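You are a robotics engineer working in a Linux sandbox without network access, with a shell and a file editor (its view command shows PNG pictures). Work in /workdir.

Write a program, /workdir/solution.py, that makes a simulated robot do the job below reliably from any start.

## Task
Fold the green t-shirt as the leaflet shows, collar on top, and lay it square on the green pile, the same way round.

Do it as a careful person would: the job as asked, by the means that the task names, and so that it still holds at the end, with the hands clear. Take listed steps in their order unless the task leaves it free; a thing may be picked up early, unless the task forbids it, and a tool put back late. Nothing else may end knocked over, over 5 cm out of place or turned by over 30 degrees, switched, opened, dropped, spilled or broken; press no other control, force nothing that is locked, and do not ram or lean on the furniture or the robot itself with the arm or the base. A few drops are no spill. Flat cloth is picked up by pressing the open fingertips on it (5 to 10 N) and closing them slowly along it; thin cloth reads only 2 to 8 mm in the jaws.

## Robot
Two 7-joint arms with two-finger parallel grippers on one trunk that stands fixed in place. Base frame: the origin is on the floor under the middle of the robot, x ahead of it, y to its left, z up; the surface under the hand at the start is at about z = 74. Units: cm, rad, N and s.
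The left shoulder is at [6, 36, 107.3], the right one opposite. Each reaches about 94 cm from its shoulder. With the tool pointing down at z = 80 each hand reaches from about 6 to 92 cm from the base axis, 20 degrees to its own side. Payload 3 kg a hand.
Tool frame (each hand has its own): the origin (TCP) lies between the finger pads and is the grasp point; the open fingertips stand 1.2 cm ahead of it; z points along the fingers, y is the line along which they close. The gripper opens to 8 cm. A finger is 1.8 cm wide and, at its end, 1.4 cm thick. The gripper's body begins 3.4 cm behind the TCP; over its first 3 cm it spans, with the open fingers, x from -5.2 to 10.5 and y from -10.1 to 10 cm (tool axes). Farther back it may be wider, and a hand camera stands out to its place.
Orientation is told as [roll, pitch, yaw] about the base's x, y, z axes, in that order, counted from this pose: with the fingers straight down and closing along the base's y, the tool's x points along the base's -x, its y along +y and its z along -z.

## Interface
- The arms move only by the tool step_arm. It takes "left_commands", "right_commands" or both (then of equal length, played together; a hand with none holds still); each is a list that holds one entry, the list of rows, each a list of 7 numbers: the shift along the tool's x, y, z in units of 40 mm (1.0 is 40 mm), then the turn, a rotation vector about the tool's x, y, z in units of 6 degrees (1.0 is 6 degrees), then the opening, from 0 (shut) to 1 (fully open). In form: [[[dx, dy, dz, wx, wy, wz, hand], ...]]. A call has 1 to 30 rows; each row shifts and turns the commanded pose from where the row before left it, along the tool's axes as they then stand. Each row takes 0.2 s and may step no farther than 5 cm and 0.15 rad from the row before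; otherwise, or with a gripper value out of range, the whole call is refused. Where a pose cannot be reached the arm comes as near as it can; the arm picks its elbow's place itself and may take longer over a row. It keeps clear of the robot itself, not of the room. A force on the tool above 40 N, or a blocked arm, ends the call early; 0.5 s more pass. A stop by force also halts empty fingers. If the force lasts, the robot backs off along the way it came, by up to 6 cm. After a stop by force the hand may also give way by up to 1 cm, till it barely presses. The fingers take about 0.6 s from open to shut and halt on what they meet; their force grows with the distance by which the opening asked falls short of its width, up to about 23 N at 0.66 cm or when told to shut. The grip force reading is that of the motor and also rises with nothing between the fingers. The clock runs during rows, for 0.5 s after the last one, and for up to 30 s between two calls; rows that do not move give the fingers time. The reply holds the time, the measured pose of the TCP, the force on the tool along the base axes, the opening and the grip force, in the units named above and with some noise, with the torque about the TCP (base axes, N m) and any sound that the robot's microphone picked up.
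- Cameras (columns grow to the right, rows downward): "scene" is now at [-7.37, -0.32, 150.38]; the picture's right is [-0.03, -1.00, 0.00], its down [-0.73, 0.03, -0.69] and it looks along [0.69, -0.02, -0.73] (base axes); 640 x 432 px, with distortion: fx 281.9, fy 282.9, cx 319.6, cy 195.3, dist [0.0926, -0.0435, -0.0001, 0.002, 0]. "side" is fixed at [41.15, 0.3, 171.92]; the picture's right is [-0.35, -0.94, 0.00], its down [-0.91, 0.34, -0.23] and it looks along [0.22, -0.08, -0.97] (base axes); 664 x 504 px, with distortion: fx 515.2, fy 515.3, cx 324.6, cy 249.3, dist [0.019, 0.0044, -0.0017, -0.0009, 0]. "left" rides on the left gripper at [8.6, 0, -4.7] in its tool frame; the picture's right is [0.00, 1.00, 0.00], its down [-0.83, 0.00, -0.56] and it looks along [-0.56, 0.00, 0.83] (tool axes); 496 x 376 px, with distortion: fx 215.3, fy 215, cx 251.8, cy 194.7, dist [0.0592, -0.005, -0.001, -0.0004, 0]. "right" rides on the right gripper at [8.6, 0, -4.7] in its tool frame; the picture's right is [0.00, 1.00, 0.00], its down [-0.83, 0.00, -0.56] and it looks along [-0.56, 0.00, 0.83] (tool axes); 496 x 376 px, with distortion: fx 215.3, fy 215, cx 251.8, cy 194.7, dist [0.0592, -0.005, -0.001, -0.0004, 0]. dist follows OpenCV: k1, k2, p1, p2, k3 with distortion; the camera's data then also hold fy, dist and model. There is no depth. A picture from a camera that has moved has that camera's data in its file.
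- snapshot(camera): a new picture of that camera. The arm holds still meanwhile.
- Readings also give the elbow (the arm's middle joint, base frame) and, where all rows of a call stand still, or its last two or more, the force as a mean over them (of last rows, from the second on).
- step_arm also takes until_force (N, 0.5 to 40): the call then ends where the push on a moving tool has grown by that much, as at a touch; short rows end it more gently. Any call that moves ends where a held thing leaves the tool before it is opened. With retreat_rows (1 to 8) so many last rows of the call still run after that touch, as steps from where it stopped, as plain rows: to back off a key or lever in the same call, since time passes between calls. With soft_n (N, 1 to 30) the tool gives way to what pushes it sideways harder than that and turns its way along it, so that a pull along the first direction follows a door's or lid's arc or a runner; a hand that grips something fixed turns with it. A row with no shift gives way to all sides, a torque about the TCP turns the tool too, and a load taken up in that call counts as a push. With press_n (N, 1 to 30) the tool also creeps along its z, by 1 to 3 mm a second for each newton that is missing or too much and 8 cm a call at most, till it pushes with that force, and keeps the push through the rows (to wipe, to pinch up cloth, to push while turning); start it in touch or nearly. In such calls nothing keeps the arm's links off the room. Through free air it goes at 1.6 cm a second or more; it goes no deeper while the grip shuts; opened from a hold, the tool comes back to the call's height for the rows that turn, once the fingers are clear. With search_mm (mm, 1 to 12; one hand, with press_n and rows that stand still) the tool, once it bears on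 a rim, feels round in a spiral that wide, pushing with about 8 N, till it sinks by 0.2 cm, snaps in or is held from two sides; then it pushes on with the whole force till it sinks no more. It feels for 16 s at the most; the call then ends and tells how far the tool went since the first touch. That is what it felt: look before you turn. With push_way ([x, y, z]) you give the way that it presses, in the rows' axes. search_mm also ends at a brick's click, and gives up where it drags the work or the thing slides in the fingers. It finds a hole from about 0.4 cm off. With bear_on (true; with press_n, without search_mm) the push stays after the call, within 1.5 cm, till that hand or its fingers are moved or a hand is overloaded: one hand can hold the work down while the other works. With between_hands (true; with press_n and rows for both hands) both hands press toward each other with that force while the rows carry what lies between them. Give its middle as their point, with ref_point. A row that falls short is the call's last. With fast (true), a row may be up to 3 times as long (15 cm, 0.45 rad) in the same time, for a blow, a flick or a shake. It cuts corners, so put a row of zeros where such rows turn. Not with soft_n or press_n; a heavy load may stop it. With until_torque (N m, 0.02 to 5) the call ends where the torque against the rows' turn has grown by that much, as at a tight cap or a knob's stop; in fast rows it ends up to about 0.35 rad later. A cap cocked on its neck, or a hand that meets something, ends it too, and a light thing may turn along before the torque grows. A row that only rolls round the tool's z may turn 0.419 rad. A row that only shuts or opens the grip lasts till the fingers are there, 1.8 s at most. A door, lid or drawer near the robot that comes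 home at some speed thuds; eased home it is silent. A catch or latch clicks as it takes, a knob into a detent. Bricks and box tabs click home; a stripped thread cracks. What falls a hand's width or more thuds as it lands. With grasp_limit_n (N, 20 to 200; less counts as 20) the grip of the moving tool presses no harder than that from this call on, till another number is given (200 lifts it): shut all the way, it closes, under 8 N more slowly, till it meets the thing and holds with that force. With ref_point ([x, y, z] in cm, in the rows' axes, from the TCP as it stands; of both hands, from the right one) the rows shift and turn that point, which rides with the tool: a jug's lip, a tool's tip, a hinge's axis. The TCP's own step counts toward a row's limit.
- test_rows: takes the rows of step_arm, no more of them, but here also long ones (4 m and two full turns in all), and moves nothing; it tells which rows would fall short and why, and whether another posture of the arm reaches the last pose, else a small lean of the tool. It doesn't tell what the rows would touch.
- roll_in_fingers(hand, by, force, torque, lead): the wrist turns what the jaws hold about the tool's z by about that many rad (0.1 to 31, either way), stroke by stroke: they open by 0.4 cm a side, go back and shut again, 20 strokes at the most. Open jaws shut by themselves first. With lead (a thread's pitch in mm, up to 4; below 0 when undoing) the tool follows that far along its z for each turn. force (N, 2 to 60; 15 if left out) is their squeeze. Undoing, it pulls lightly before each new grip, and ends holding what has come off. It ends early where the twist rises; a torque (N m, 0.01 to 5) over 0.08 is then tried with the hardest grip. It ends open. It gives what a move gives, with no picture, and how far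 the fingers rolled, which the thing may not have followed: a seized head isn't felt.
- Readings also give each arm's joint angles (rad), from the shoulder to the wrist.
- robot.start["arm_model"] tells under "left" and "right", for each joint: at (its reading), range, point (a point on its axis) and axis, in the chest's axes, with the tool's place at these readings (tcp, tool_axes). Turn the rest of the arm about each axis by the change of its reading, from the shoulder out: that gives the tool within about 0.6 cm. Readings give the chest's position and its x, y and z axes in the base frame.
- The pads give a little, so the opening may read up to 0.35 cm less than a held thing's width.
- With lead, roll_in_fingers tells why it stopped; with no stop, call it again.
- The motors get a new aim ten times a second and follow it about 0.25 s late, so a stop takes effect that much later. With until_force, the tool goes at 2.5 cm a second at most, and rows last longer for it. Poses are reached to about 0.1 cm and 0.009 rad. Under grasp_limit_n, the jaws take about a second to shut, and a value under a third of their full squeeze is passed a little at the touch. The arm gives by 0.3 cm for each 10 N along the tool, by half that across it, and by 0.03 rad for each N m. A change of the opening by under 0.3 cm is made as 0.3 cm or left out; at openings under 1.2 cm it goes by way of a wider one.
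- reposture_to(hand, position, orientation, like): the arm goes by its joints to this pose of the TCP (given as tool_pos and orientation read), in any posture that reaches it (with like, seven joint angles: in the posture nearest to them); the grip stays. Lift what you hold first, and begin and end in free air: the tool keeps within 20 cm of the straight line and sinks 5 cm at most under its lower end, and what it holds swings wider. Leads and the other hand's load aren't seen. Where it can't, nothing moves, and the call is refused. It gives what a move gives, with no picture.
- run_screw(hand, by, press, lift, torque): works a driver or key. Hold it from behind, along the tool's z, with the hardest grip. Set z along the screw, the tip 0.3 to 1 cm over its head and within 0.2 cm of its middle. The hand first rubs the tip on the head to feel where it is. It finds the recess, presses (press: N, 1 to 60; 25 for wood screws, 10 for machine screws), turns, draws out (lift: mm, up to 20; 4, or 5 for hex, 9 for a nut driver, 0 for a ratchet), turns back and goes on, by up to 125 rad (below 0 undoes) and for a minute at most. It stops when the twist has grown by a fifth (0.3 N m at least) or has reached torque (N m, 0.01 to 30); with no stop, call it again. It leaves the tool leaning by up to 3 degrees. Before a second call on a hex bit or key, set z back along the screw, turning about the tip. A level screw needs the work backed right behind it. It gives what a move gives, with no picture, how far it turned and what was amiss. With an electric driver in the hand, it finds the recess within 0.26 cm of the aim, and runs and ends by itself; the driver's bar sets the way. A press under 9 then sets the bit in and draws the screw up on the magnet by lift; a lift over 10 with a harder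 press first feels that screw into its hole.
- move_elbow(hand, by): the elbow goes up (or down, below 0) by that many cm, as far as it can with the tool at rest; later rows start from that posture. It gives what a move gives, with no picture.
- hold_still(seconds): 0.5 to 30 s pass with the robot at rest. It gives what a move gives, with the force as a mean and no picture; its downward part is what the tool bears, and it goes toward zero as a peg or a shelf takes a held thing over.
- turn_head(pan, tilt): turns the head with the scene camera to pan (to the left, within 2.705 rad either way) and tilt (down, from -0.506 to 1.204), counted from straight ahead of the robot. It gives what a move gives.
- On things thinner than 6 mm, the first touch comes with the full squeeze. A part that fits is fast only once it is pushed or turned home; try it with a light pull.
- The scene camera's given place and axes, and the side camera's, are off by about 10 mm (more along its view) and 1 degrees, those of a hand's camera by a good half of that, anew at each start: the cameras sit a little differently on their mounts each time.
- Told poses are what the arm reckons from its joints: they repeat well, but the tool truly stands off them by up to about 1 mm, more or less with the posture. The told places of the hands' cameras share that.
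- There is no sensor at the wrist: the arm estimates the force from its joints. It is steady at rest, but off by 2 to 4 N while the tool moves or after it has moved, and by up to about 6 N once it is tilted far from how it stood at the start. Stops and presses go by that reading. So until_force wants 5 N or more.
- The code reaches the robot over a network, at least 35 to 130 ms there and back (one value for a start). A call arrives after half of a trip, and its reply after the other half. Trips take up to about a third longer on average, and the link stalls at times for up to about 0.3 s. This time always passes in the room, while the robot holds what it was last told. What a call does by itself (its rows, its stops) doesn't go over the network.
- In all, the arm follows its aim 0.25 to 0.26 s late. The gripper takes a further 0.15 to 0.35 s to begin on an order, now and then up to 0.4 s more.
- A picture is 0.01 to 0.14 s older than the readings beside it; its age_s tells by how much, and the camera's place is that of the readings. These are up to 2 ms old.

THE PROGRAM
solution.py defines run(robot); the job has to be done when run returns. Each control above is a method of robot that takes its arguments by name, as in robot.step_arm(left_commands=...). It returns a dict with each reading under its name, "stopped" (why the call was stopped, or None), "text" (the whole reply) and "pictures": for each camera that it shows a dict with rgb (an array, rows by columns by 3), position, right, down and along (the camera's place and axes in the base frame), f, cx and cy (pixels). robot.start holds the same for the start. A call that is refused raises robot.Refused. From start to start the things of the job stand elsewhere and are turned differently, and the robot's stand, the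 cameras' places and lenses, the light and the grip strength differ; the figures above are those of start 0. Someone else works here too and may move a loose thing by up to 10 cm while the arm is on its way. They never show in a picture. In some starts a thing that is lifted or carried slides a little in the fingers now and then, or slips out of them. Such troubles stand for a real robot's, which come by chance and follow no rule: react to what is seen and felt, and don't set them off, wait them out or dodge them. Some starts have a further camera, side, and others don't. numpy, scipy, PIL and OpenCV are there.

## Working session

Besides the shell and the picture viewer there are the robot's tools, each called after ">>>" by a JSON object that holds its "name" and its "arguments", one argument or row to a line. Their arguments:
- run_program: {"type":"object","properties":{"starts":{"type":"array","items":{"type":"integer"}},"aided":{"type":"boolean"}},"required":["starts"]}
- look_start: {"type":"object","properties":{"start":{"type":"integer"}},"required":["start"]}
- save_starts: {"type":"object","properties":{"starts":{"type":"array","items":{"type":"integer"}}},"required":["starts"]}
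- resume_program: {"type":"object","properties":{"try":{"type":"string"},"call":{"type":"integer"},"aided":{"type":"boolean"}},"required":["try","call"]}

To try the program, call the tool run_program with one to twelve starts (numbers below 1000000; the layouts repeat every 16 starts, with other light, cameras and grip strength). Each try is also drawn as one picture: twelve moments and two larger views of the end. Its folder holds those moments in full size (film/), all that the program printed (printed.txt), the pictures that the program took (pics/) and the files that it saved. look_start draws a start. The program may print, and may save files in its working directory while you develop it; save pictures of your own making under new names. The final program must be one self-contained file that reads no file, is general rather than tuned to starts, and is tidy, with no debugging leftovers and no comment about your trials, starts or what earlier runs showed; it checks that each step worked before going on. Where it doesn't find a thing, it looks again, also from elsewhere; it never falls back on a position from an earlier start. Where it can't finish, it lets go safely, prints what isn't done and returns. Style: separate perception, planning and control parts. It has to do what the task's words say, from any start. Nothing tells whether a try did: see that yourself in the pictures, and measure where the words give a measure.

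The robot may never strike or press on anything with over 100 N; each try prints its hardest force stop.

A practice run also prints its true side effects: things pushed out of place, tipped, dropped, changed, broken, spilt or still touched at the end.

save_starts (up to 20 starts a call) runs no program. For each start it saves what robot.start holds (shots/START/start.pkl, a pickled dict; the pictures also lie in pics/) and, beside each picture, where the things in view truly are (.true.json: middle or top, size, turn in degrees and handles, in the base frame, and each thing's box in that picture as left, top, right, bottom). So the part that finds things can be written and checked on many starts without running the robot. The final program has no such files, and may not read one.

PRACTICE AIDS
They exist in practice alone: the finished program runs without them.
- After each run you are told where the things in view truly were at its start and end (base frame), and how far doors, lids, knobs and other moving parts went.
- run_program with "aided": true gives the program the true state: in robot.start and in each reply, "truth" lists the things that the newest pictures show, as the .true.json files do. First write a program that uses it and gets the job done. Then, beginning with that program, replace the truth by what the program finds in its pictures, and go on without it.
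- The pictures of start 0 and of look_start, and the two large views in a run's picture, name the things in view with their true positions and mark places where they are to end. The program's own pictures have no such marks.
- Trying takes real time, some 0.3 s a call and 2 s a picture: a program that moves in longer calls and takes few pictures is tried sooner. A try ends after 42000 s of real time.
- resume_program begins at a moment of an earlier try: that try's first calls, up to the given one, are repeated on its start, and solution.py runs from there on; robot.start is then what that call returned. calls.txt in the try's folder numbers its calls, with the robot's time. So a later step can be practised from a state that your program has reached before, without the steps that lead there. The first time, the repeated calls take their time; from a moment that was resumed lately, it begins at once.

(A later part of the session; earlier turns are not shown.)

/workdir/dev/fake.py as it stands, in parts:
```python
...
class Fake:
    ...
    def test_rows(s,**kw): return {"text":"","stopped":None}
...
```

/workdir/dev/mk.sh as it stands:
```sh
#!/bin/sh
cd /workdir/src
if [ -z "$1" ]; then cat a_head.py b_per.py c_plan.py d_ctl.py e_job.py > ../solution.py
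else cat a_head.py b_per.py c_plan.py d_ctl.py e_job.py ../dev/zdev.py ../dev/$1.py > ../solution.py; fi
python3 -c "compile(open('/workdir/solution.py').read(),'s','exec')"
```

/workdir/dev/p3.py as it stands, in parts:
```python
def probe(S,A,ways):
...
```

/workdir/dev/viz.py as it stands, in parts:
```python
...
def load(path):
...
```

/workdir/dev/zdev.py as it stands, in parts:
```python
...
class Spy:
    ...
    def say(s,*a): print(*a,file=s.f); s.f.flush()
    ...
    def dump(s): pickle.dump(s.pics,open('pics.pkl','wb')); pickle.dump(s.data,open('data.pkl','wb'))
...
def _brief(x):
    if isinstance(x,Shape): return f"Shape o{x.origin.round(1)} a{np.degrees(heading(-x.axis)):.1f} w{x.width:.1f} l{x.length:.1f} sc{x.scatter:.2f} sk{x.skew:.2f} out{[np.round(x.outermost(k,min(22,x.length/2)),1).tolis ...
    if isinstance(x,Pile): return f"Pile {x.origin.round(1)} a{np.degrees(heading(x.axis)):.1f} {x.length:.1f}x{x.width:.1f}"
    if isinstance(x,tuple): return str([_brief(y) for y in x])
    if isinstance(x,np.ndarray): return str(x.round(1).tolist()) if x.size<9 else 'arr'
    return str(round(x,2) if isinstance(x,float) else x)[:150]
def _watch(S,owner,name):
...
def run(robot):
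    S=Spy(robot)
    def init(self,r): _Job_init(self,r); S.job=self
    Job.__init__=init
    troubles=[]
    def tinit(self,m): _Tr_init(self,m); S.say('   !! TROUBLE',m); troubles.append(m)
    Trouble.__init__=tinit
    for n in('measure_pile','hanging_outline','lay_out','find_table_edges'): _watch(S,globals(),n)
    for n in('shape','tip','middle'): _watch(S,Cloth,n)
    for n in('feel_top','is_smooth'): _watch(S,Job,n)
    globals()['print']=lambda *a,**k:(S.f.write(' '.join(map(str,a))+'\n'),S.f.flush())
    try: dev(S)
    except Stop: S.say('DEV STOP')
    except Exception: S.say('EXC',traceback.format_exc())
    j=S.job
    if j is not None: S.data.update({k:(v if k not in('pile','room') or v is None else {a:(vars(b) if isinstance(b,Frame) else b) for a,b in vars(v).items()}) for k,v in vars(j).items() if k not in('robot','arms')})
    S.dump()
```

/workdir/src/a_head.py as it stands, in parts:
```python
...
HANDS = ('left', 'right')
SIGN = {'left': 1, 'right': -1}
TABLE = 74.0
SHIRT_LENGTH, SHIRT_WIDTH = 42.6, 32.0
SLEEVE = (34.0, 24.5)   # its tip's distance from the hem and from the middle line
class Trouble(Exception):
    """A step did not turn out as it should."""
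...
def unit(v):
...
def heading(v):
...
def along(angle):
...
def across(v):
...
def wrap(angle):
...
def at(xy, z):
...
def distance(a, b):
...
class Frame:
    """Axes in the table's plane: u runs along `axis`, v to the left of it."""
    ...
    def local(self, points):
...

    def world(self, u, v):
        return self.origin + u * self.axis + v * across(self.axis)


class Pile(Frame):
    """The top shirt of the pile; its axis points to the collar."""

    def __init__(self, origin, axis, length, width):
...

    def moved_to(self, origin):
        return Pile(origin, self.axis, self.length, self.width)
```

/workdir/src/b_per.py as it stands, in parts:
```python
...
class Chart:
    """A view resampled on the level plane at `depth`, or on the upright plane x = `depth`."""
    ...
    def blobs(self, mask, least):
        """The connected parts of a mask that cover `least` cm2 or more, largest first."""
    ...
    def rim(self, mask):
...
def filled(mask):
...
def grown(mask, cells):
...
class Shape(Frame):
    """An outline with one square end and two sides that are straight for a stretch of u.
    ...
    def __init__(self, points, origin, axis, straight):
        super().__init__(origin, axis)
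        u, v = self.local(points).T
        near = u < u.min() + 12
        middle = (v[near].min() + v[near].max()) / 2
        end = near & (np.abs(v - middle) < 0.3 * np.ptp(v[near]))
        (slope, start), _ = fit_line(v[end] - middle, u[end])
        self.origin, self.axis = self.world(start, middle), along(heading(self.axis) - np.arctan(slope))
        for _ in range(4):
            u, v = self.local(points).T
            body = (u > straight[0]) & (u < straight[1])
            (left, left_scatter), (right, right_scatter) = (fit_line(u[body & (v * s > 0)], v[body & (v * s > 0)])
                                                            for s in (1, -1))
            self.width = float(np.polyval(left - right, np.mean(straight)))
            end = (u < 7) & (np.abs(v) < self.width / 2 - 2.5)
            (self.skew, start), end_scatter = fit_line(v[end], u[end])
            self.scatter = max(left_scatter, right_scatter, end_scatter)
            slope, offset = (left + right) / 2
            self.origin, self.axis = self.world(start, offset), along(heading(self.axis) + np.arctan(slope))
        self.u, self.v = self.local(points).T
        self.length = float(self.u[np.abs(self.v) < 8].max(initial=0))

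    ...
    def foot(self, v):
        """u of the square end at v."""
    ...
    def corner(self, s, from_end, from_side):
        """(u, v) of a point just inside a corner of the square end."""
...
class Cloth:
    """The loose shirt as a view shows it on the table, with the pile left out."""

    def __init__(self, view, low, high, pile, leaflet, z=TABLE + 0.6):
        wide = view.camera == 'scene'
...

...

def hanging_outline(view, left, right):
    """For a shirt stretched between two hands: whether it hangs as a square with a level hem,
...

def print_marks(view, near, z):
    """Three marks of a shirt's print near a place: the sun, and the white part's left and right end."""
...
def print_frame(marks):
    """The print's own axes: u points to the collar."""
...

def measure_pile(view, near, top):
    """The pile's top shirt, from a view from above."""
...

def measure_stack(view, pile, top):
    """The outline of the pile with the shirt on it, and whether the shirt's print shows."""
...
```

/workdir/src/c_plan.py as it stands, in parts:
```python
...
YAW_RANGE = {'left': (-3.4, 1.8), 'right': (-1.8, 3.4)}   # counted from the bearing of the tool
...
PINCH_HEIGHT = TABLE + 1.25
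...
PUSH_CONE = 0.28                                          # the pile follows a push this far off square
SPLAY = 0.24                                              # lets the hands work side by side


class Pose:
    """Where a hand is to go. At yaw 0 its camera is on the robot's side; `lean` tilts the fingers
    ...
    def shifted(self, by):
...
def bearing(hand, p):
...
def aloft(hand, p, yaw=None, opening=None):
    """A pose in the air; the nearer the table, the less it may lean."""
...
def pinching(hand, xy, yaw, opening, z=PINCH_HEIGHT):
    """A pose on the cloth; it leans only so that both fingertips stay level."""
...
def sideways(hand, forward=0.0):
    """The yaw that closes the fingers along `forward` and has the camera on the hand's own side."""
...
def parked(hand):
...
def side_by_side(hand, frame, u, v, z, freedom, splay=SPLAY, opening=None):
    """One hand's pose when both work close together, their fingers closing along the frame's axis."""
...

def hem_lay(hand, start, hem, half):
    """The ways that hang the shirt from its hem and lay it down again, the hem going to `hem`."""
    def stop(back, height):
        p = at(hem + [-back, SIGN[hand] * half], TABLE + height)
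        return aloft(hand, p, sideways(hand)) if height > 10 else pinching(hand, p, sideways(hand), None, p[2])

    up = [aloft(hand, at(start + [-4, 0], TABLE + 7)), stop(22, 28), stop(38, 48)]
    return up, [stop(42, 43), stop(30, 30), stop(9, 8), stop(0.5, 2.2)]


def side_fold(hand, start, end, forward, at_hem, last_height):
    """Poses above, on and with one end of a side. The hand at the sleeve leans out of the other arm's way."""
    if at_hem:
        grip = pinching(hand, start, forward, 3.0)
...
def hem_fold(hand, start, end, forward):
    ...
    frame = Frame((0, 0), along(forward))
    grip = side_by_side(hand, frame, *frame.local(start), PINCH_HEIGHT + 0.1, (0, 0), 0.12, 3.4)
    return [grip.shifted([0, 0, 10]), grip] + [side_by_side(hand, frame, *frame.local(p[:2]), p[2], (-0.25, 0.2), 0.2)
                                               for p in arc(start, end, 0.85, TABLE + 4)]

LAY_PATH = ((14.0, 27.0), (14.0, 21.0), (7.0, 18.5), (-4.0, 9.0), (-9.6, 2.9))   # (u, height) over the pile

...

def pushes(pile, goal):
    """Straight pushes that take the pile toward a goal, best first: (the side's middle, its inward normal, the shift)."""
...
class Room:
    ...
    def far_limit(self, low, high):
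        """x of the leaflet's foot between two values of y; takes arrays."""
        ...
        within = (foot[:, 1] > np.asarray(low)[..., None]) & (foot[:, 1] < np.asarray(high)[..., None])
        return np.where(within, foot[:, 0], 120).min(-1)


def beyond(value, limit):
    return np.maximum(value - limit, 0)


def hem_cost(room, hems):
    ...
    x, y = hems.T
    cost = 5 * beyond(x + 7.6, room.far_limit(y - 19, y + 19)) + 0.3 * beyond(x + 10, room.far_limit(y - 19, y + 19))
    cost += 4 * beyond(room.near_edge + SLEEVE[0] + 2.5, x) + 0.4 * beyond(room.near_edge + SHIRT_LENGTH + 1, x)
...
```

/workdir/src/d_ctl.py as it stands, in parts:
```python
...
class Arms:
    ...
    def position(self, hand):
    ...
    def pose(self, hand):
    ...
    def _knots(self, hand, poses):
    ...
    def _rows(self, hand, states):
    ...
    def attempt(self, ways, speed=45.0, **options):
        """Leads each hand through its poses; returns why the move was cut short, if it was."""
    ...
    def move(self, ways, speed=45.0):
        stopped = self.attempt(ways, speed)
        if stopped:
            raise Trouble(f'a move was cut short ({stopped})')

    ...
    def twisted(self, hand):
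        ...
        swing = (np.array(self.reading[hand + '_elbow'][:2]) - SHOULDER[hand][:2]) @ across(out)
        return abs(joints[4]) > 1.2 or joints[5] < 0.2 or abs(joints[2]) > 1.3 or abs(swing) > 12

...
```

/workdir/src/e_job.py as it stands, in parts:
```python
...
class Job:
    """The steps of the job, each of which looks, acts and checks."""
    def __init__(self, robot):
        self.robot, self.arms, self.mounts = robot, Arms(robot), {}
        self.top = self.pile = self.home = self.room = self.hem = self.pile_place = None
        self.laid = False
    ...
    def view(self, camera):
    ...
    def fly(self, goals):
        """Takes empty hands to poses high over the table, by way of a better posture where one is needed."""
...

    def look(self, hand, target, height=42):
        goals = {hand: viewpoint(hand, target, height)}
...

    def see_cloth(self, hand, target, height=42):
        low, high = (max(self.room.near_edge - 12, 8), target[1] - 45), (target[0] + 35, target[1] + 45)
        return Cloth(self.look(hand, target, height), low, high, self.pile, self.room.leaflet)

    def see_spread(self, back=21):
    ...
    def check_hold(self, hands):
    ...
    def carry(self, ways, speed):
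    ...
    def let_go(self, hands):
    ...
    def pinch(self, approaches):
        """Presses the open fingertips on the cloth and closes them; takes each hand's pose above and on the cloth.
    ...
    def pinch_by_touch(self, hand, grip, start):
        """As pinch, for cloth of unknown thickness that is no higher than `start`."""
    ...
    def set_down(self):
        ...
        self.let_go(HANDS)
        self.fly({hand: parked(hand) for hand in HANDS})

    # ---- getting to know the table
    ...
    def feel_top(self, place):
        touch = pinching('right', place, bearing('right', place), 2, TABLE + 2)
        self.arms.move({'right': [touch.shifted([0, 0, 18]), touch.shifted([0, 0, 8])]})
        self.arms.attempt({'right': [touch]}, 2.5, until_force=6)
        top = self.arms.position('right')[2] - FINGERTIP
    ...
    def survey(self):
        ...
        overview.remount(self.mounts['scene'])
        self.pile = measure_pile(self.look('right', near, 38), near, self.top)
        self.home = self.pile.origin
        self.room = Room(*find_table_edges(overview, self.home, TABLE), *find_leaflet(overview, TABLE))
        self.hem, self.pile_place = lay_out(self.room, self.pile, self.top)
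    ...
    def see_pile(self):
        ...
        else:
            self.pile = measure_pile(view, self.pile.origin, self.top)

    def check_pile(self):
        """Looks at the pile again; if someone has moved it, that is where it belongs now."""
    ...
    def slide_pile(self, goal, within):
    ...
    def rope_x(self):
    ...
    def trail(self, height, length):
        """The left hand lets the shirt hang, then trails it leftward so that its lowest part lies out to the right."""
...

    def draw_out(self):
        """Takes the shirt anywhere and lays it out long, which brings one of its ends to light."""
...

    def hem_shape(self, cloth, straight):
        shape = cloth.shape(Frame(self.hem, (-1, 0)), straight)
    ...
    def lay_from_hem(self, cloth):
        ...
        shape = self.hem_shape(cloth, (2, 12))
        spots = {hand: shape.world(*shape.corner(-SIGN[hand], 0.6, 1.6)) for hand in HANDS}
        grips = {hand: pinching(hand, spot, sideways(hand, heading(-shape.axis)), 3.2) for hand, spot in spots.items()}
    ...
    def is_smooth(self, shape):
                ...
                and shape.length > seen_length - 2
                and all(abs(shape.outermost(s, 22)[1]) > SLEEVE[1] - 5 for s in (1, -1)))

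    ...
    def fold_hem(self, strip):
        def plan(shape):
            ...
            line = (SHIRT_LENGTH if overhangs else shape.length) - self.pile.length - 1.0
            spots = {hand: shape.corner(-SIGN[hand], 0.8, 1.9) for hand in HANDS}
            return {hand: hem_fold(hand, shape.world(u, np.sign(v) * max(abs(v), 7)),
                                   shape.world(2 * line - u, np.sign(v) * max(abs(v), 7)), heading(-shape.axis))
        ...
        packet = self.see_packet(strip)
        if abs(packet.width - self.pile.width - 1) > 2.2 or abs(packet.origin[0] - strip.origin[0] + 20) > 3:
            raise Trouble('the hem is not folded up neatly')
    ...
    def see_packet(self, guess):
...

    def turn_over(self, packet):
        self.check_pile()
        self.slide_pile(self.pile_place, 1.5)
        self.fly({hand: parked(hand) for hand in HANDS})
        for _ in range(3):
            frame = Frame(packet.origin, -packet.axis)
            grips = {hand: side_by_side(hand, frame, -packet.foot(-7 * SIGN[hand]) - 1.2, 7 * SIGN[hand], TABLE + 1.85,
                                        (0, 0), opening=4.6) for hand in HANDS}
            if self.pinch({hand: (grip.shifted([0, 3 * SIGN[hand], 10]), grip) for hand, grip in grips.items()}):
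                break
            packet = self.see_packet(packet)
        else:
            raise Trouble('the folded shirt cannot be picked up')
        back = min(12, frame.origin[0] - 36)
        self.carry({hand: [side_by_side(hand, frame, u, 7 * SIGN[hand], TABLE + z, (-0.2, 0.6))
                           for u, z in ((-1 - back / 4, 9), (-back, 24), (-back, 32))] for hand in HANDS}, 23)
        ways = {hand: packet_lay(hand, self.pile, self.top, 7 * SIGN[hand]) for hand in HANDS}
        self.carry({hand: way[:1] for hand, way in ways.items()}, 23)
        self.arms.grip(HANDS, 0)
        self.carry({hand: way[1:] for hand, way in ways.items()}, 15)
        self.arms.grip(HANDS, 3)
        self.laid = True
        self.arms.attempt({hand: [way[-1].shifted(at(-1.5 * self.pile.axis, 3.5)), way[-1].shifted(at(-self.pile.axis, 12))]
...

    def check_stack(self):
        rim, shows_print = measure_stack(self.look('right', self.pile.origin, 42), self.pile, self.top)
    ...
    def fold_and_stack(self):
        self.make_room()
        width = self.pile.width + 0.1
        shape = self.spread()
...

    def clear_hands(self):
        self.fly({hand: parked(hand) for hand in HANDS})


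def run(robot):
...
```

```bash
cd /workdir; cp -r src src_016; python3 - <<'EOF'
import re
def sub(path, old, new):
    s=open(path).read()
    assert s.count(old)==1, (path, old, s.count(old))
    open(path,'w').write(s.replace(old,new))
A,B,C,D,E=[f'src/{n}.py' for n in('a_head','b_per','c_plan','d_ctl','e_job')]

# ---- head
sub(A,'''    def world(self, u, v):
        return self.origin + u * self.axis + v * across(self.axis)
''','''    def world(self, u, v):
        return self.origin + u * self.axis + v * across(self.axis)

    def carried(self, point, before):
        """Where a point has gone that moved along with these axes from where they were before."""
        return self.world(*before.local(point))
''')
sub(A,'''    def moved_to(self, origin):
        return Pile(origin, self.axis, self.length, self.width)
''','''    def moved_to(self, origin, axis=None):
        return Pile(origin, self.axis if axis is None else axis, self.length, self.width)
''')

# ---- perception
s=open(B).read()
a=s.index('def measure_pile'); b=s.index('def measure_stack')
s=s[:a]+'''def find_print(view, near, top):
    marks = print_marks(view, near, top)
    if marks is None:
        raise Trouble('the pile is not where it was')
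    return print_frame(marks)


def measure_pile(view, near, top):
    """The pile's top shirt from a view from above, and the axes of its print counted in the pile's own."""
    frame = find_print(view, near, top)
    chart = Chart(view, frame.origin - 22, frame.origin + 22, top - 1)
    u, v = np.moveaxis(frame.local(chart.xy), -1, 0)
    body = filled(grown(grown(chart.green & (np.abs(v) < 14) & (np.abs(u - 4) < 16), 3), -3))
    shape = Shape(chart.rim(chart.blobs(body, 0)[0]), frame.world(-6, 0), frame.axis, (2.5, 18))
    if shape.scatter > 1.5 or not 15 < shape.width < shape.length < 28:
        raise Trouble('the edges of the pile are not to be seen')
    return Pile(shape.world(shape.length / 2, 0), shape.axis, shape.length, shape.width), frame


def follow_pile(view, pile, first, top):
    """The pile as it stands now, going by its print; `first` is what measure_pile found."""
    (measured, before), now = first, find_print(view, pile.origin, top)
    origin = now.carried(measured.origin, before)
    return pile.moved_to(origin, now.carried(measured.world(1, 0), before) - origin)


'''+s[b:]
s=s.replace('''from a view from above, and the axes of its print counted in the pile's own."""''','''and its print, from a view from above."""''').replace("The pile's top shirt and its print","The pile's top shirt and its print")
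open(B,'w').write(s)

# ---- planning
s=open(C).read()
a=s.index('def hem_lay'); b=s.index('def side_fold')
s=s[:a]+'''def hem_lay(hand, start, hem, half):
    """The ways that hang the shirt from its hem and lay it down again, the hem going to just short of `hem`.
    The hands are already on their way forward when the collar end touches down."""
    def stop(back, height):
        p = at(hem + [-back, SIGN[hand] * half], TABLE + height)
        return aloft(hand, p, sideways(hand)) if height > 10 else pinching(hand, p, sideways(hand), None, p[2])

    back = min(48, hem[0] - 14)
    up = [aloft(hand, at(start + [-4, 0], TABLE + 7)), stop(22, 28), stop(back - 6, 48), stop(back, 47)]
    return up, [stop(back - 7, 40), stop(30.5, 29.5), stop(10, 8), stop(1.8, 2.2)]


'''+s[b:]
s=s.replace("(-0.25, 0.2), 0.2)","(-0.25, 0.2), 0.1)").replace("(0, 0), 0.12, 3.4)","(0, 0), 0.1, 3.4)")
a=s.index('LAY_PATH = '); b=s.index('def pushes')
s=s[:a]+'''def packet_pick(hand, packet, half):
    """Poses above, on and with one corner of the packet's fold, until the packet hangs from it."""
    frame, v = Frame(packet.origin, -packet.axis), SIGN[hand] * half
    splay, back = np.clip(0.06 + 0.012 * (frame.origin[0] - 42), 0.06, SPLAY), min(12, frame.origin[0] - 36)
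    grip = side_by_side(hand, frame, -packet.foot(-v) - 1.2, v, TABLE + 1.85, (0, 0), splay, 4.6)
    return [grip.shifted([0, 3 * SIGN[hand], 10]), grip] + [side_by_side(hand, frame, u, v, TABLE + z, (-0.2, 0.6), splay)
                                                            for u, z in ((-1 - back / 4, 9), (-back, 24), (-back, 32))]


def packet_lay(hand, pile, top, half):
    """The way that lays the hanging packet on the pile, collar end first, and the way off it."""
    lay = [side_by_side(hand, pile, u, SIGN[hand] * half, top + z, (0, min(0.85, 0.2 + 0.04 * z))) for u, z in LAY_PATH]
    return lay, [lay[-1].shifted(at(-1.5 * pile.axis, 3.5)),
                 lay[-1].shifted(at(4 * pile.axis + 4 * SIGN[hand] * across(pile.axis), 12))]


def pushing(hand, face, way, loaded):
    """Poses in which the open fingers touch the middle of a side of the pile, to push it along `way`, best first.
    They lean to keep the gripper clear of a shirt that lies on top."""
    middle = bearing(hand, face) + np.mean(YAW_RANGE[hand])
    poses = [Pose(at(face - 0.9 * (1 + lean) * way, TABLE + height), middle + wrap(heading(front) - middle), lean * way, 8)
             for front, lean, height in (((way, 0.2, 2.1), (-way, 0.5, 1.7)) if loaded else ((way, 0, 2), (-way, 0, 2)))]
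    return sorted(poses, key=lambda pose: abs(pose.yaw - middle) - loaded * (along(pose.yaw) @ way))


'''+s[b:]
s=s.replace('''SPLAY = 0.24                                              # lets the hands work side by side
''','''SPLAY = 0.24                                              # lets the hands work side by side
LEAFLET_GAP = 7.6                                         # a pinch keeps this far from the leaflet's foot
LAY_PATH = ((13.6, 27.0), (13.6, 21.0), (6.6, 18.5), (-4.4, 9.0), (-10.0, 2.9))   # (u, height) over the pile
''')
s=s.replace('''        return np.where(within, foot[:, 0], 120).min(-1)
''','''        return np.where(within, foot[:, 0], 120).min(-1)

    def kept_clear(self, spot):
        """The place nearest to `spot` that can be pinched without touching the leaflet."""
        return np.array([min(spot[0], self.far_limit(spot[1] - 5, spot[1] + 5) - LEAFLET_GAP), spot[1]])
''')
s=s.replace("beyond(x + 7.6, room","beyond(x + LEAFLET_GAP, room")
open(C,'w').write(s)

# ---- control
sub(D,'''        stopped = self.attempt(ways, speed)
        if stopped:
            raise''','''        """As attempt, but a blocked arm gets a slower second go, and any other stop is trouble."""
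        stopped = self.attempt(ways, speed)
        if stopped and 'blocked' in stopped:
            reached = np.argmin(np.sum([[distance(pose.p, self.position(hand)) for pose in poses]
                                        for hand, poses in ways.items()], axis=0))
            stopped = self.attempt({hand: poses[reached:] for hand, poses in ways.items()}, min(speed, 10))
        if stopped:
            raise''')
EOF
grep -n "def measure_pile" -A3 src/b_per.py
```

```text
269:def measure_pile(view, near, top):
270-    """The pile's top shirt and its print, from a view from above."""
271-    frame = find_print(view, near, top)
272-    chart = Chart(view, frame.origin - 22, frame.origin + 22, top - 1)
```

```bash
cd /workdir/dev; cat t2.py; python3 - <<'EOF'
import pickle,collections
o=pickle.load(open('../runs/018_start11/probe.pkl','rb'))
T=collections.defaultdict(str)
for k,v in o.items():
    T[k[:-2]]+=('' if k[-1]!=(5 if k[0]=='pinch' else 6) else f' {k[-2]}:')+('x' if 'fall short' in v else '.')
for k,v in T.items(): print(k,v)
EOF
```

```text
import pickle,re,collections,sys
o=pickle.load(open(f'/workdir/runs/{sys.argv[1]}/probe.pkl','rb'))
def code(t):
    if 'every row' in t: return '.'
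    s=''
    for m in re.finditer(r'(left|right) hand would fall short: row ([\d, ]+)\(row \d+: ([^;]*); short by ([\d.]+)',t):
        w=m[3]; s+=m[1][0].upper()+m[2].split(',')[0].strip()+('s' if 'stretch' in w else 'j'+w[6] if 'joint' in w else 'm' if 'other arm' in w else 'b' if 'body' in w else '?')
    return s or t[:8]
G=collections.defaultdict(dict)
for k,v in o.items(): G[k[:-2]][k[-2:]]=code(v)
for g,d in G.items():
    xs=sorted({k[0] for k in d},reverse=True); ys=sorted({k[1] for k in d},reverse=True)
    print(g,' '.join(f'{y:<5}' for y in ys))
    for x in xs:
        row=[d.get((x,y),'') for y in ys]
        if set(row)!={'.'}: print('   ',x,' '.join(f'{c:<5}' for c in row))
print({re.search(r'row \d+: ([^;]*)',t)[1] for t in o.values() if 'short' in t})
('pinch', 34, 0)  0:...... 0.06:...... 0.12:...... 0.18:x..... 0.24:......
('pinch', 39, 2)  0:...... 0.06:...... 0.12:...... 0.18:...... 0.24:......
('pinch', 46, 2)  0:...... 0.06:...... 0.12:...... 0.18:...... 0.24:......
('pinch', 53, 9)  0:...... 0.06:...... 0.12:...... 0.18:...... 0.24:......
('pinch', 72, 9)  0:xx.... 0.06:...... 0.12:...... 0.18:...... 0.24:......
('lay', 42, -41, 0)  0:xxxx 0.06:xxxx 0.12:xx.. 0.18:x... 0.24:....
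('lay', 45, -33, -19)  0:xxxx 0.06:xxxx 0.12:xxxx 0.18:.xxx 0.24:xxxx
('lay', 48, -25, 26)  0:xxxx 0.06:xxxx 0.12:xxx. 0.18:xxx. 0.24:....
('lay', 57, -30, 14)  0:xxxx 0.06:xxxx 0.12:xxxx 0.18:xxx. 0.24:....
('lay', 65, -20, -3)  0:xxxx 0.06:xxxx 0.12:xx.. 0.18:x... 0.24:....
('lay', 66, -24, 33)  0:xxxx 0.06:xxxx 0.12:xxxx 0.18:xxxx 0.24:xx..
('lay', 58, -25, -17)  0:xxxx 0.06:xxx. 0.12:x... 0.18:.... 0.24:....
```

```bash
cd /workdir; python3 - <<'EOF'
def sub(old, new, path='src/e_job.py'):
    s=open(path).read()
    assert s.count(old)==1, (path, old, s.count(old))
    open(path,'w').write(s.replace(old,new))
def between(a,b,new,path='src/e_job.py'):
    s=open(path).read(); i=s.index(a); j=s.index(b,i)
    open(path,'w').write(s[:i]+new+s[j:])

sub("self.top = self.pile = self.home =","self.top = self.pile = self.first_sight = self.home =")
sub('''touch.shifted([0, 0, 8])]})
        self.arms.attempt({'right': [touch]}, 2.5, until_force=6)''','''touch.shifted([0, 0, 7])]})
        self.arms.attempt({'right': [touch]}, 1.2, until_force=6)''')
sub('''        self.pile = measure_pile(self.look('right', near, 38), near, self.top)
        self.home = self.pile.origin
''','''        self.first_sight = measure_pile(self.look('right', near, 38), near, self.top)
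        self.pile, self.home = self.first_sight[0], self.first_sight[0].origin
''')
sub("self.pile = measure_pile(view, self.pile.origin, self.top)","self.pile = follow_pile(view, self.pile, self.first_sight, self.top)")

between('    def draw_out(self):','    def hem_shape','''    def find_heap(self):
        """The middle of the loose shirt and how high it may be there."""
        self.fly({hand: parked(hand) for hand in HANDS})
        for pan in (None, 0.0, 0.5, -0.5):
            if pan is not None:
                self.robot.turn_head(pan=pan, tilt=0.85)
            try:
                near = self.cloth(self.view('scene'), (self.room.near_edge, -70), (100, 70), TABLE + 3).middle()
            except Trouble:
                if self.laid:
                    return self.pile.origin, self.top + 7
            else:
                return self.cloth(self.look('left', near, 36), near - 25, near + 25, TABLE + 3).middle(), TABLE + 9
        raise Trouble('the shirt is not to be seen')

    def draw_out(self):
        """Takes the shirt anywhere and lays it out long, which brings one of its ends to light."""
        for depth in (TABLE + 4.4, PINCH_HEIGHT, PINCH_HEIGHT):
            place, height = self.find_heap()
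            roomy = self.room.far_limit(place[1] - 12, place[1] + 12) > place[0] + 11
            if self.pinch_by_touch('left', pinching('left', place, -0.6 if roomy else 0, 8, depth), height):
                self.laid = False
                self.trail(46, 42)
                return self.arms.grip(['left'], 7)
        raise Trouble('the shirt cannot be picked up')

    def take_end(self, hand, way, near):
        """Pinches the part of the shirt that lies farthest along `way`, looking for it around `near`."""
        for _ in range(3):
            tip = self.room.kept_clear(self.see_cloth(hand, np.array(near), 34).tip(unit(way)))
            if self.pinch_by_touch(hand, pinching(hand, tip, sideways(hand), 3.4, PINCH_HEIGHT - 0.2), TABLE + 3):
                return
        raise Trouble('an end of the shirt cannot be picked up')

    def stretch(self):
        """Holds the shirt up taut between the hands and tells how it hangs."""
        def apart(half):
            return {hand: [aloft(hand, np.array([self.rope_x(), self.hem[1] + SIGN[hand] * half, TABLE + 44]))]
                    for hand in HANDS}

        self.carry(apart(14), 35)
        self.arms.attempt(apart(SLEEVE[1] + 0.5), 2.5, until_force=5.5)
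        self.check_hold(HANDS)
        return Hanging(self.view('scene'), self.arms.position('left'), self.arms.position('right'))

    def lay_from_top(self, drop):
        """Lays the stretched shirt down toward the robot, so that its lower end lies where the hem is to be."""
        first = self.hem[0] - 1
        last = max(first - drop - 3, 31)
        ways = {}
        for hand in HANDS:
            y = self.arms.position(hand)[1] - 0.8 * SIGN[hand]
            stops = (first, drop + 5), (first - 14, drop - 9), (last, max(3, drop + 1 - first + last))
            ways[hand] = [aloft(hand, np.array([x, y, TABLE + z])) for x, z in stops]
        self.carry(ways, 22)

    def hang_by_sleeves(self, bias):
        """Gets a sleeve into each hand and lays the shirt down from them. Returns whether it did."""
        middle = self.rope_x(), self.hem[1] - 6
        self.take_end('left', (0, -1), middle)
        self.trail(56, 34)
        self.take_end('right', (bias, -1), middle)
        for last_go in (False, False, True):
            hanging = self.stretch()
            self.lay_from_top(max(hanging.drop, 25))
            if hanging.hem_hand is None or last_go:
                self.let_go(HANDS)
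                return hanging.square
            self.let_go([hanging.hem_hand])
            self.take_end(hanging.hem_hand, (1, 0), self.hem + [-12, 8 * SIGN[hanging.hem_hand]])

''')
sub('''        spots = {hand: shape.world(*shape.corner(-SIGN[hand], 0.6, 1.6)) for hand in HANDS}''','''        spots = {hand: self.room.kept_clear(shape.world(*shape.corner(-SIGN[hand], 0.6, 1.6))) for hand in HANDS}''')
sub("> SLEEVE[1] - 5 for s","> SHIRT_WIDTH / 2 + 2.3 for s")
sub('''        for _ in range(4):
            self.take_end('left', np.array([0.0, -1.0]))
            if not self.hang_by_sleeves():
                continue''','''        for bias in (-0.55, 0.2, -0.9, -0.55):
            if not self.hang_by_sleeves(bias):
                continue''')
sub('''    def see_cloth(self, hand, target, height=42):
        low, high = (max(self.room.near_edge - 12, 8), target[1] - 45), (target[0] + 35, target[1] + 45)
        return Cloth(self.look(hand, target, height), low, high, self.pile, self.room.leaflet)
''','''    def cloth(self, view, low, high, z=TABLE + 0.6):
        return Cloth(view, low, high, self.pile, self.room.leaflet, z)

    def see_cloth(self, hand, target, height=42):
        low, high = (max(self.room.near_edge - 12, 8), target[1] - 45), (target[0] + 35, target[1] + 45)
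        return self.cloth(self.look(hand, target, height), low, high)
''')
sub("def __init__(self, view, low, high, pile, leaflet, z=TABLE + 0.6):","def __init__(self, view, low, high, pile, leaflet, z):",'src/b_per.py')
sub('''            spots = {hand: shape.corner(-SIGN[hand], 0.8, 1.9) for hand in HANDS}
''','''            spots = {hand: shape.local(self.room.kept_clear(shape.world(*shape.corner(-SIGN[hand], 0.8, 1.9))))
                     for hand in HANDS}
''')
between('    def turn_over(self, packet):','    def check_stack','''    def turn_over(self, packet):
        self.check_pile()
        self.slide_pile(self.pile_place, 1.5)
        self.clear_hands()
        half = max(packet.width / 2 - 1.8, 7.3)
        for _ in range(3):
            ways = {hand: packet_pick(hand, packet, half) for hand in HANDS}
            if self.pinch({hand: way[:2] for hand, way in ways.items()}):
                break
            packet = self.see_packet(packet)
        else:
            raise Trouble('the folded shirt cannot be picked up')
        self.carry({hand: way[2:] for hand, way in ways.items()}, 23)
        ways = {hand: packet_lay(hand, self.pile, self.top, half) for hand in HANDS}
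        self.laid = True
        self.carry({hand: lay[:1] for hand, (lay, _) in ways.items()}, 23)
        self.arms.grip(HANDS, 0)
        self.carry({hand: lay[1:] for hand, (lay, _) in ways.items()}, 15)
        self.arms.grip(HANDS, 3)
        self.arms.attempt({hand: off for hand, (_, off) in ways.items()}, 20)

''')
sub("width = self.pile.width + 0.1","width = self.pile.width + 1.0")
sub("abs(packet.width - self.pile.width - 1) > 2.2","abs(packet.width - self.pile.width - 1.3) > 2.2")
s=open('src/e_job.py').read()
s=s.replace("        self.fly({hand: parked(hand) for hand in HANDS})\n","        self.clear_hands()\n").replace('''
    def clear_hands(self):
        self.clear_hands()
''','').replace('''    def look(self, hand''','''    def clear_hands(self):
        self.fly({hand: parked(hand) for hand in HANDS})

    def look(self, hand''')
open('src/e_job.py','w').write(s)

between('def hanging_outline','def print_marks','''class Hanging:
    """How the shirt hangs between two hands. By its sleeves it hangs square. By a sleeve and the far corner
    of the hem it hangs to a point, the other sleeve, which is nearer to the hand that has the hem."""

    def __init__(self, view, left, right):
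        self.drop, self.square, self.hem_hand = 0.0, False, None
        chart = Chart(view, (right[1], TABLE + 3), (left[1], left[2] - 3), (left[0] + right[0]) / 2, 0.4, True, 0.13)
        held = [blob for blob in chart.blobs(grown(grown(chart.green, 1), -1), 100) if blob[:, -8:].any()]
        if held:
            drops = np.where(held[0], left[2] - chart.xy[..., 1], 0).max(1)
            self.drop = float(np.percentile(drops, 95))
            level = (drops > self.drop - 5).sum() * chart.cell
            leftward = np.mean(np.flatnonzero(drops >= self.drop)) / len(drops) - 0.5
            wide = distance(left, right) > SHIRT_WIDTH + 8
            self.square = wide and self.drop > 0.65 * SHIRT_LENGTH and level > 0.78 * SHIRT_WIDTH
            if wide and not self.square and self.drop > 20 and abs(leftward) > 0.1:
                self.hem_hand = 'left' if leftward > 0 else 'right'


''','src/b_per.py')
EOF
python3 - <<'EOF'
s=open('/workdir/dev/zdev.py').read()
s=s.replace("for n in('measure_pile','hanging_outline','lay_out','find_table_edges'): _watch(S,globals(),n)","for n in('measure_pile','follow_pile','lay_out','find_table_edges'): _watch(S,globals(),n)\n    _watch(S,Job,'stretch')")
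s=s.replace("    if isinstance(x,Pile):","    if isinstance(x,Hanging): return f'hanging_outline({x.square},{x.drop:.0f},{x.hem_hand})'\n    if isinstance(x,Pile):")
open('/workdir/dev/zdev.py','w').write(s)
EOF
cd dev; python3 sm.py 016 | cut -c1-900; grep -n "arms.grip(\['left'\], 0)" ../src/e_job.py
```

```text
start0 #4 STOP[feel_top] 40N | [[69, 10], [48.5, -24.7]] | hang[T,34.17,0.25] | short l t the robot's body 2.3 | short l t the robot's body 4.3 | smF | smF | smT | short l meet the other arm 1.3
start1 [[74, 10], [64.7, -20.4]] | hang[F,26.99,0.33] | hang[F,27.37,0.3] | hang[F,27.78,0.28] | hang[F,22.84,0.67] | hang[F,26.54,0.71] | #148 STOP[stretch] 28 (left hand): the held thing left the tool; the commanded  | !! TROUBLE the cloth is not between the fingers
start2 #4 STOP[feel_top] 40N | [[66, 0], [53.5, -33]] | hang[F,17.13,0.45] | hang[F,29.39,0.36] | hang[F,29.42,0.29] | hang[F,22.68,0.74] | hang[F,23.78,0.72] | hang[F,23.39,0.74] | hang[F,24.25,0.42] | hang[F,23.59,0.43] | hang[F,25.8,0.43] | !! TROUBLE an end of the shirt cannot be picked up
start3 #4 STOP[feel_top] 40N | !! TROUBLE the print on the pile was not seen often enough | !! TROUBLE the print on the pile was not seen often enough
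start4 #4 STOP[feel_top] 40N | [[62, 2], [45.6, -33.3]] | hang[T,35.93,0.23] | smT | short r s at the shoulder) 2.2 | short r s at the shoulder) 2.5 | #120 STOP[push_pile] 40N | !! TROUBLE a move was cut short (stopped in row 6 (right han
start5 #4 STOP[feel_top] 40N | [[61, 0], [41.3, -41]] | hang[F,27.02,0.32] | hang[F,26.55,0.36] | hang[F,28.18,0.33] | hang[F,23.43,0.65] | hang[F,27.77,0.71] | hang[F,24.55,0.34] | hang[F,26.9,0.31] | hang[F,27.56,0.31] | hang[F,25.03,0.71] | !! TROUBLE the shirt does not come to lie smooth and face do | !! TROUBLE the pile does not go where it is pushed
start7 #4 STOP[feel_top] 40N | [[66, 2], [56, -30.7]] | hang[T,32.82,0.49] | smF | smT | #118 STOP[pinch] 3 (left hand): the arm was blocked (arm near the other arm); | !! TROUBLE a move was cut short (stopped in row 3 (left hand
start8 #4 STOP[feel_top] 40N | [[56, 0], [44.8, -35.5]] | hang[F,24.9,0.38] | hang[F,27.25,0.32] | hang[F,27.4,0.33] | #105 STOP[stretch] 28 (right hand): the held thing left the tool; the commanded | !! TROUBLE the cloth is not between the fingers
start10 #4 STOP[feel_top] 40N | [[73, 8], [56.5, -26.7]] | hang[F,21.79,0.22] | hang[F,23.4,0.22] | hang[F,21.83,0.28] | hang[F,20.01,0.64] | hang[F,20.95,0.71] | hang[F,24.23,0.65] | hang[T,31.71,0.31] | smF | smT | #235 STOP[push_pile] 40N | !! TROUBLE a move was cut short (stopped in row 8 (right han
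start11 #4 STOP[feel_top] 40N | [[59, 2], [46.1, -31.4]] | hang[T,31.78,0.45] | smT | #113 STOP[pinch] 8 (left hand): the arm was blocked (arm near the other arm); | !! TROUBLE a move was cut short (stopped in row 8 (left hand
start13 #4 STOP[feel_top] 40N | [[56, 0], [42.5, -40.7]] | hang[T,32.5,0.28] | #61 STOP[pinch] 40N | !! TROUBLE a move was cut short (stopped in row 4 (right han
start14 [[72, 10], [67.7, -24.5]] | hang[T,31.34,0.26] | smT | short l meet the other arm 1.2 | #129 STOP[push_pile] 40N | !! TROUBLE a move was cut short (stopped in row 10 (right ha
199:        self.arms.grip(['left'], 0)
```

```bash
cd /workdir; sed -i 's/self.take_end(hanging.hem_hand, (1, 0), self.hem + \[-12, 8 \* SIGN\[hanging.hem_hand\]\])/side = SIGN[hanging.hem_hand]\n            self.take_end(hanging.hem_hand, (1, 0.3 * side), self.hem + [-12, 8 * side])/' src/e_job.py
cat > dev/p4.py <<'EOF'
def probe(S,A,ways):
    rows={}
    for h,w in ways.items():
        k=A._knots(h,w); rows[h+'_commands']=[A._rows(h,np.vstack([(k[0]+k[1])/2,k[1:]]))]
    try: r=S._r.test_rows(**rows)
    except Exception as e: return 'REFUSED '+str(e)
    return r['text']
def dev(S):
    J=Job(S); A=J.arms; out={}
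    try:
        J.clear_hands()
        for x,y,a in ((42,-41,0),(41.3,-41,-10),(45,-33,-19),(46,-31,-19),(48,-25,26),(57,-30,14),(65,-20,-3),(66,-24,33),(58,-25,-17),(44.8,-35.5,10),(53.5,-33,0)):
            for half in (7.3,7.9):
                F=Frame((x,y),along(np.radians(a))); w={}
                for h in HANDS:
                    l,o=packet_lay(h,F,78.2,half)
                    w[h]=[side_by_side(h,Frame((38,0),(1,0)),0,half*SIGN[h],106,(-.2,.6),.1)]+l+o
                out['lay',(x,y,a),half]=probe(S,A,w)
        for hem in ((56,0),(59,2),(62,2),(66,0),(74,10)):
            hem=np.array(hem,float); S.say('HEM',hem)
            J.clear_hands()
            A.attempt({h:[aloft(h,at(hem+[-2,14.5*SIGN[h]],92),sideways(h))] for h in HANDS})
            ways={h:hem_lay(h,hem+[-1,14.5*SIGN[h]],hem,14.5) for h in HANDS}
            A.attempt({h:w[0][1:] for h,w in ways.items()},30)
            A.attempt({h:w[1][:2]+[w[1][2].shifted([-4,0,8])] for h,w in ways.items()},22)
    except Exception: S.say(traceback.format_exc())
    pickle.dump(out,open('probe.pkl','wb'))
EOF
dev/mk.sh p4
```

```text
(no output)
```

>>> {"name": "run_program", "arguments": {
  "starts": [0],
  "aided": true
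}}

```text
start 0: the program ran to its end; ended at 57 s after 42 calls; force stops 0; side effects: none; picture: runs/019_start0/film.png
truly, at the start (base frame, cm): green t-shirt middle [60.9, -0.6, 76.8], its own corners (two of the hem, then the upper outer ends) [[58.2, -6.6, 74.2], [67.3, -5.0, 74.2], [70.4, -2.3, 74.1], [52.1, -3.9, 74.1]], the middle of its top edge [64.2, 9.0, 74.2], 20% lying open; folded green t-shirt middle [48.6, -24.8, 77.1], turned -64.0 degrees; folded green t-shirt middle [49.8, -25.3, 75.0], turned -67.0 degrees
truly, at the end (base frame, cm): green t-shirt middle [60.9, -0.6, 76.8], its own corners (two of the hem, then the upper outer ends) [[58.2, -6.6, 74.2], [67.3, -5.0, 74.2], [70.4, -2.3, 74.1], [52.1, -3.9, 74.1]], the middle of its top edge [64.2, 9.0, 74.2], 20% lying open; folded green t-shirt middle [48.6, -24.8, 77.1], turned -64.0 degrees; folded green t-shirt middle [49.8, -25.3, 75.0], turned -67.0 degrees; t-shirt leaflet middle [92.0, -3.5, 87.3], turned -91.0 degrees
```

```bash
cd /workdir; grep -E "HEM|\[\]|TEXT" runs/019_start0/log.txt | sed 's/F\[[^]]*\] w[0-9.]* //g' | cut -c1-230; python3 - <<'EOF'
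import pickle,re
o=pickle.load(open('runs/019_start0/probe.pkl','rb'))
for k,v in o.items(): print(k[1:], '.' if 'every row' in v else [ (m[1][0],m[2],m[3][-25:],m[4]) for m in re.finditer(r'(left|right) hand would fall short: row ([\d, ]+)\(row \d+: ([^;]*); short by ([\d.]+)',v)])
EOF
```

```text
HEM [56.  0.]
#2 41s clk6.1 []  L[53.9,14.5,92.0] q[0.4,0.2,0.1,2.3,-0.0,0.7,-1.1] R[54.0,-14.5,92.0] q[0.4,0.2,0.0,2.3,-0.0,0.7,-1.1]
#3 51s clk9.4 []  L[14.0,14.6,121.0] q[0.7,-1.1,0.3,2.5,0.3,1.7,-0.7] R[14.0,-14.5,121.0] q[0.7,-1.1,0.3,2.5,0.3,1.7,-0.7]
#4 59s clk12.3 []  L[41.9,14.5,89.9] q[0.4,-0.1,0.2,2.7,0.0,0.5,-1.0] R[42.0,-14.5,90.0] q[0.4,-0.1,0.2,2.7,0.0,0.5,-1.0]
HEM [59.  2.]
#6 72s clk17.0 []  L[56.9,16.5,92.0] q[0.2,0.2,0.2,2.2,-0.1,0.7,-1.2] R[56.9,-12.6,92.1] q[0.2,0.2,0.2,2.2,-0.1,0.7,-1.1]
#7 80s clk20.5 []  L[14.0,16.5,121.1] q[0.5,-1.2,0.3,2.5,0.3,1.8,-0.9] R[13.9,-12.5,121.1] q[0.5,-1.1,0.4,2.5,0.3,1.7,-0.8]
#8 88s clk23.4 []  L[45.0,16.5,90.0] q[0.1,-0.0,0.4,2.6,0.0,0.6,-1.1] R[45.0,-12.5,90.0] q[0.1,0.0,0.4,2.5,-0.0,0.6,-1.0]
HEM [62.  2.]
#10 100s clk28.2 []  L[60.0,16.5,92.0] q[-0.1,0.3,0.5,2.1,-0.2,0.8,-1.1] R[60.0,-12.5,92.0] q[-0.0,0.4,0.5,2.1,-0.2,0.8,-1.0]
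#11 107s clk31.1 []  L[14.0,16.6,121.0] q[0.3,-1.3,0.4,2.5,0.4,1.9,-1.0] R[14.0,-12.5,121.0] q[0.4,-1.2,0.4,2.5,0.4,1.8,-0.9]
#12 114s clk34.1 []  L[47.9,16.6,89.9] q[-0.2,0.1,0.7,2.5,-0.1,0.6,-1.1] R[48.0,-12.5,90.0] q[-0.2,0.1,0.7,2.5,-0.1,0.6,-1.0]
HEM [66.  0.]
#14 123s clk38.0 []  L[64.0,14.4,92.0] q[-0.3,0.5,0.7,1.9,-0.4,0.9,-0.9] R[64.0,-14.4,92.1] q[-0.3,0.5,0.7,1.9,-0.4,0.9,-1.0]
#15 130s clk41.0 []  L[17.9,14.6,120.9] q[0.1,-1.2,0.5,2.5,0.5,1.8,-1.2] R[17.9,-14.6,120.9] q[0.1,-1.2,0.5,2.5,0.5,1.8,-1.2]
#16 137s clk44.0 []  L[51.8,14.4,90.0] q[-0.6,0.3,1.0,2.4,-0.4,0.7,-0.9] R[51.9,-14.6,90.1] q[-0.5,0.3,1.0,2.4,-0.4,0.7,-0.9]
HEM [74. 10.]
#18 149s clk49.1 []  L[72.0,24.5,92.0] q[-0.6,0.8,0.9,1.7,-0.7,1.0,-1.0] R[72.0,-4.6,92.0] q[-0.1,0.9,0.8,1.4,-0.7,1.2,-0.8]
#19 158s clk53.5 []  L[26.0,24.5,121.0] q[-1.9,1.2,2.8,2.5,-0.3,1.8,-0.6] R[26.0,-4.6,121.0] q[-1.3,0.7,2.6,2.3,-0.4,1.5,-0.2]
#20 166s clk57.2 []  L[59.9,24.4,90.0] q[-0.9,0.6,1.1,2.2,-0.7,0.8,-0.9] R[59.9,-4.5,90.0] q[-0.3,0.7,0.9,1.9,-0.7,0.9,-0.6]
((42, -41, 0), 7.3) .
((42, -41, 0), 7.9) .
((41.3, -41, -10), 7.3) .
((41.3, -41, -10), 7.9) .
((45, -33, -19), 7.3) [('r', '8 ', 'nd (1 is at the shoulder)', '1.4')]
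((45, -33, -19), 7.9) [('r', '8 ', 'nd (1 is at the shoulder)', '1.6')]
((46, -31, -19), 7.3) .
((46, -31, -19), 7.9) [('r', '8 ', 'nd (1 is at the shoulder)', '0.5')]
((48, -25, 26), 7.3) .
((48, -25, 26), 7.9) .
((57, -30, 14), 7.3) .
((57, -30, 14), 7.9) .
((65, -20, -3), 7.3) .
((65, -20, -3), 7.9) .
((66, -24, 33), 7.3) .
((66, -24, 33), 7.9) .
((58, -25, -17), 7.3) .
((58, -25, -17), 7.9) .
((44.8, -35.5, 10), 7.3) .
((44.8, -35.5, 10), 7.9) .
((53.5, -33, 0), 7.3) .
((53.5, -33, 0), 7.9) .
```

```bash
cd /workdir; sed -i 's/abs(joints\[2\]) > 1.3/abs(joints[2]) > 0.85/' src/d_ctl.py; dev/mk.sh v1; python3 -m pyflakes solution.py 2>/dev/null | head
```

```text
(no output)
```

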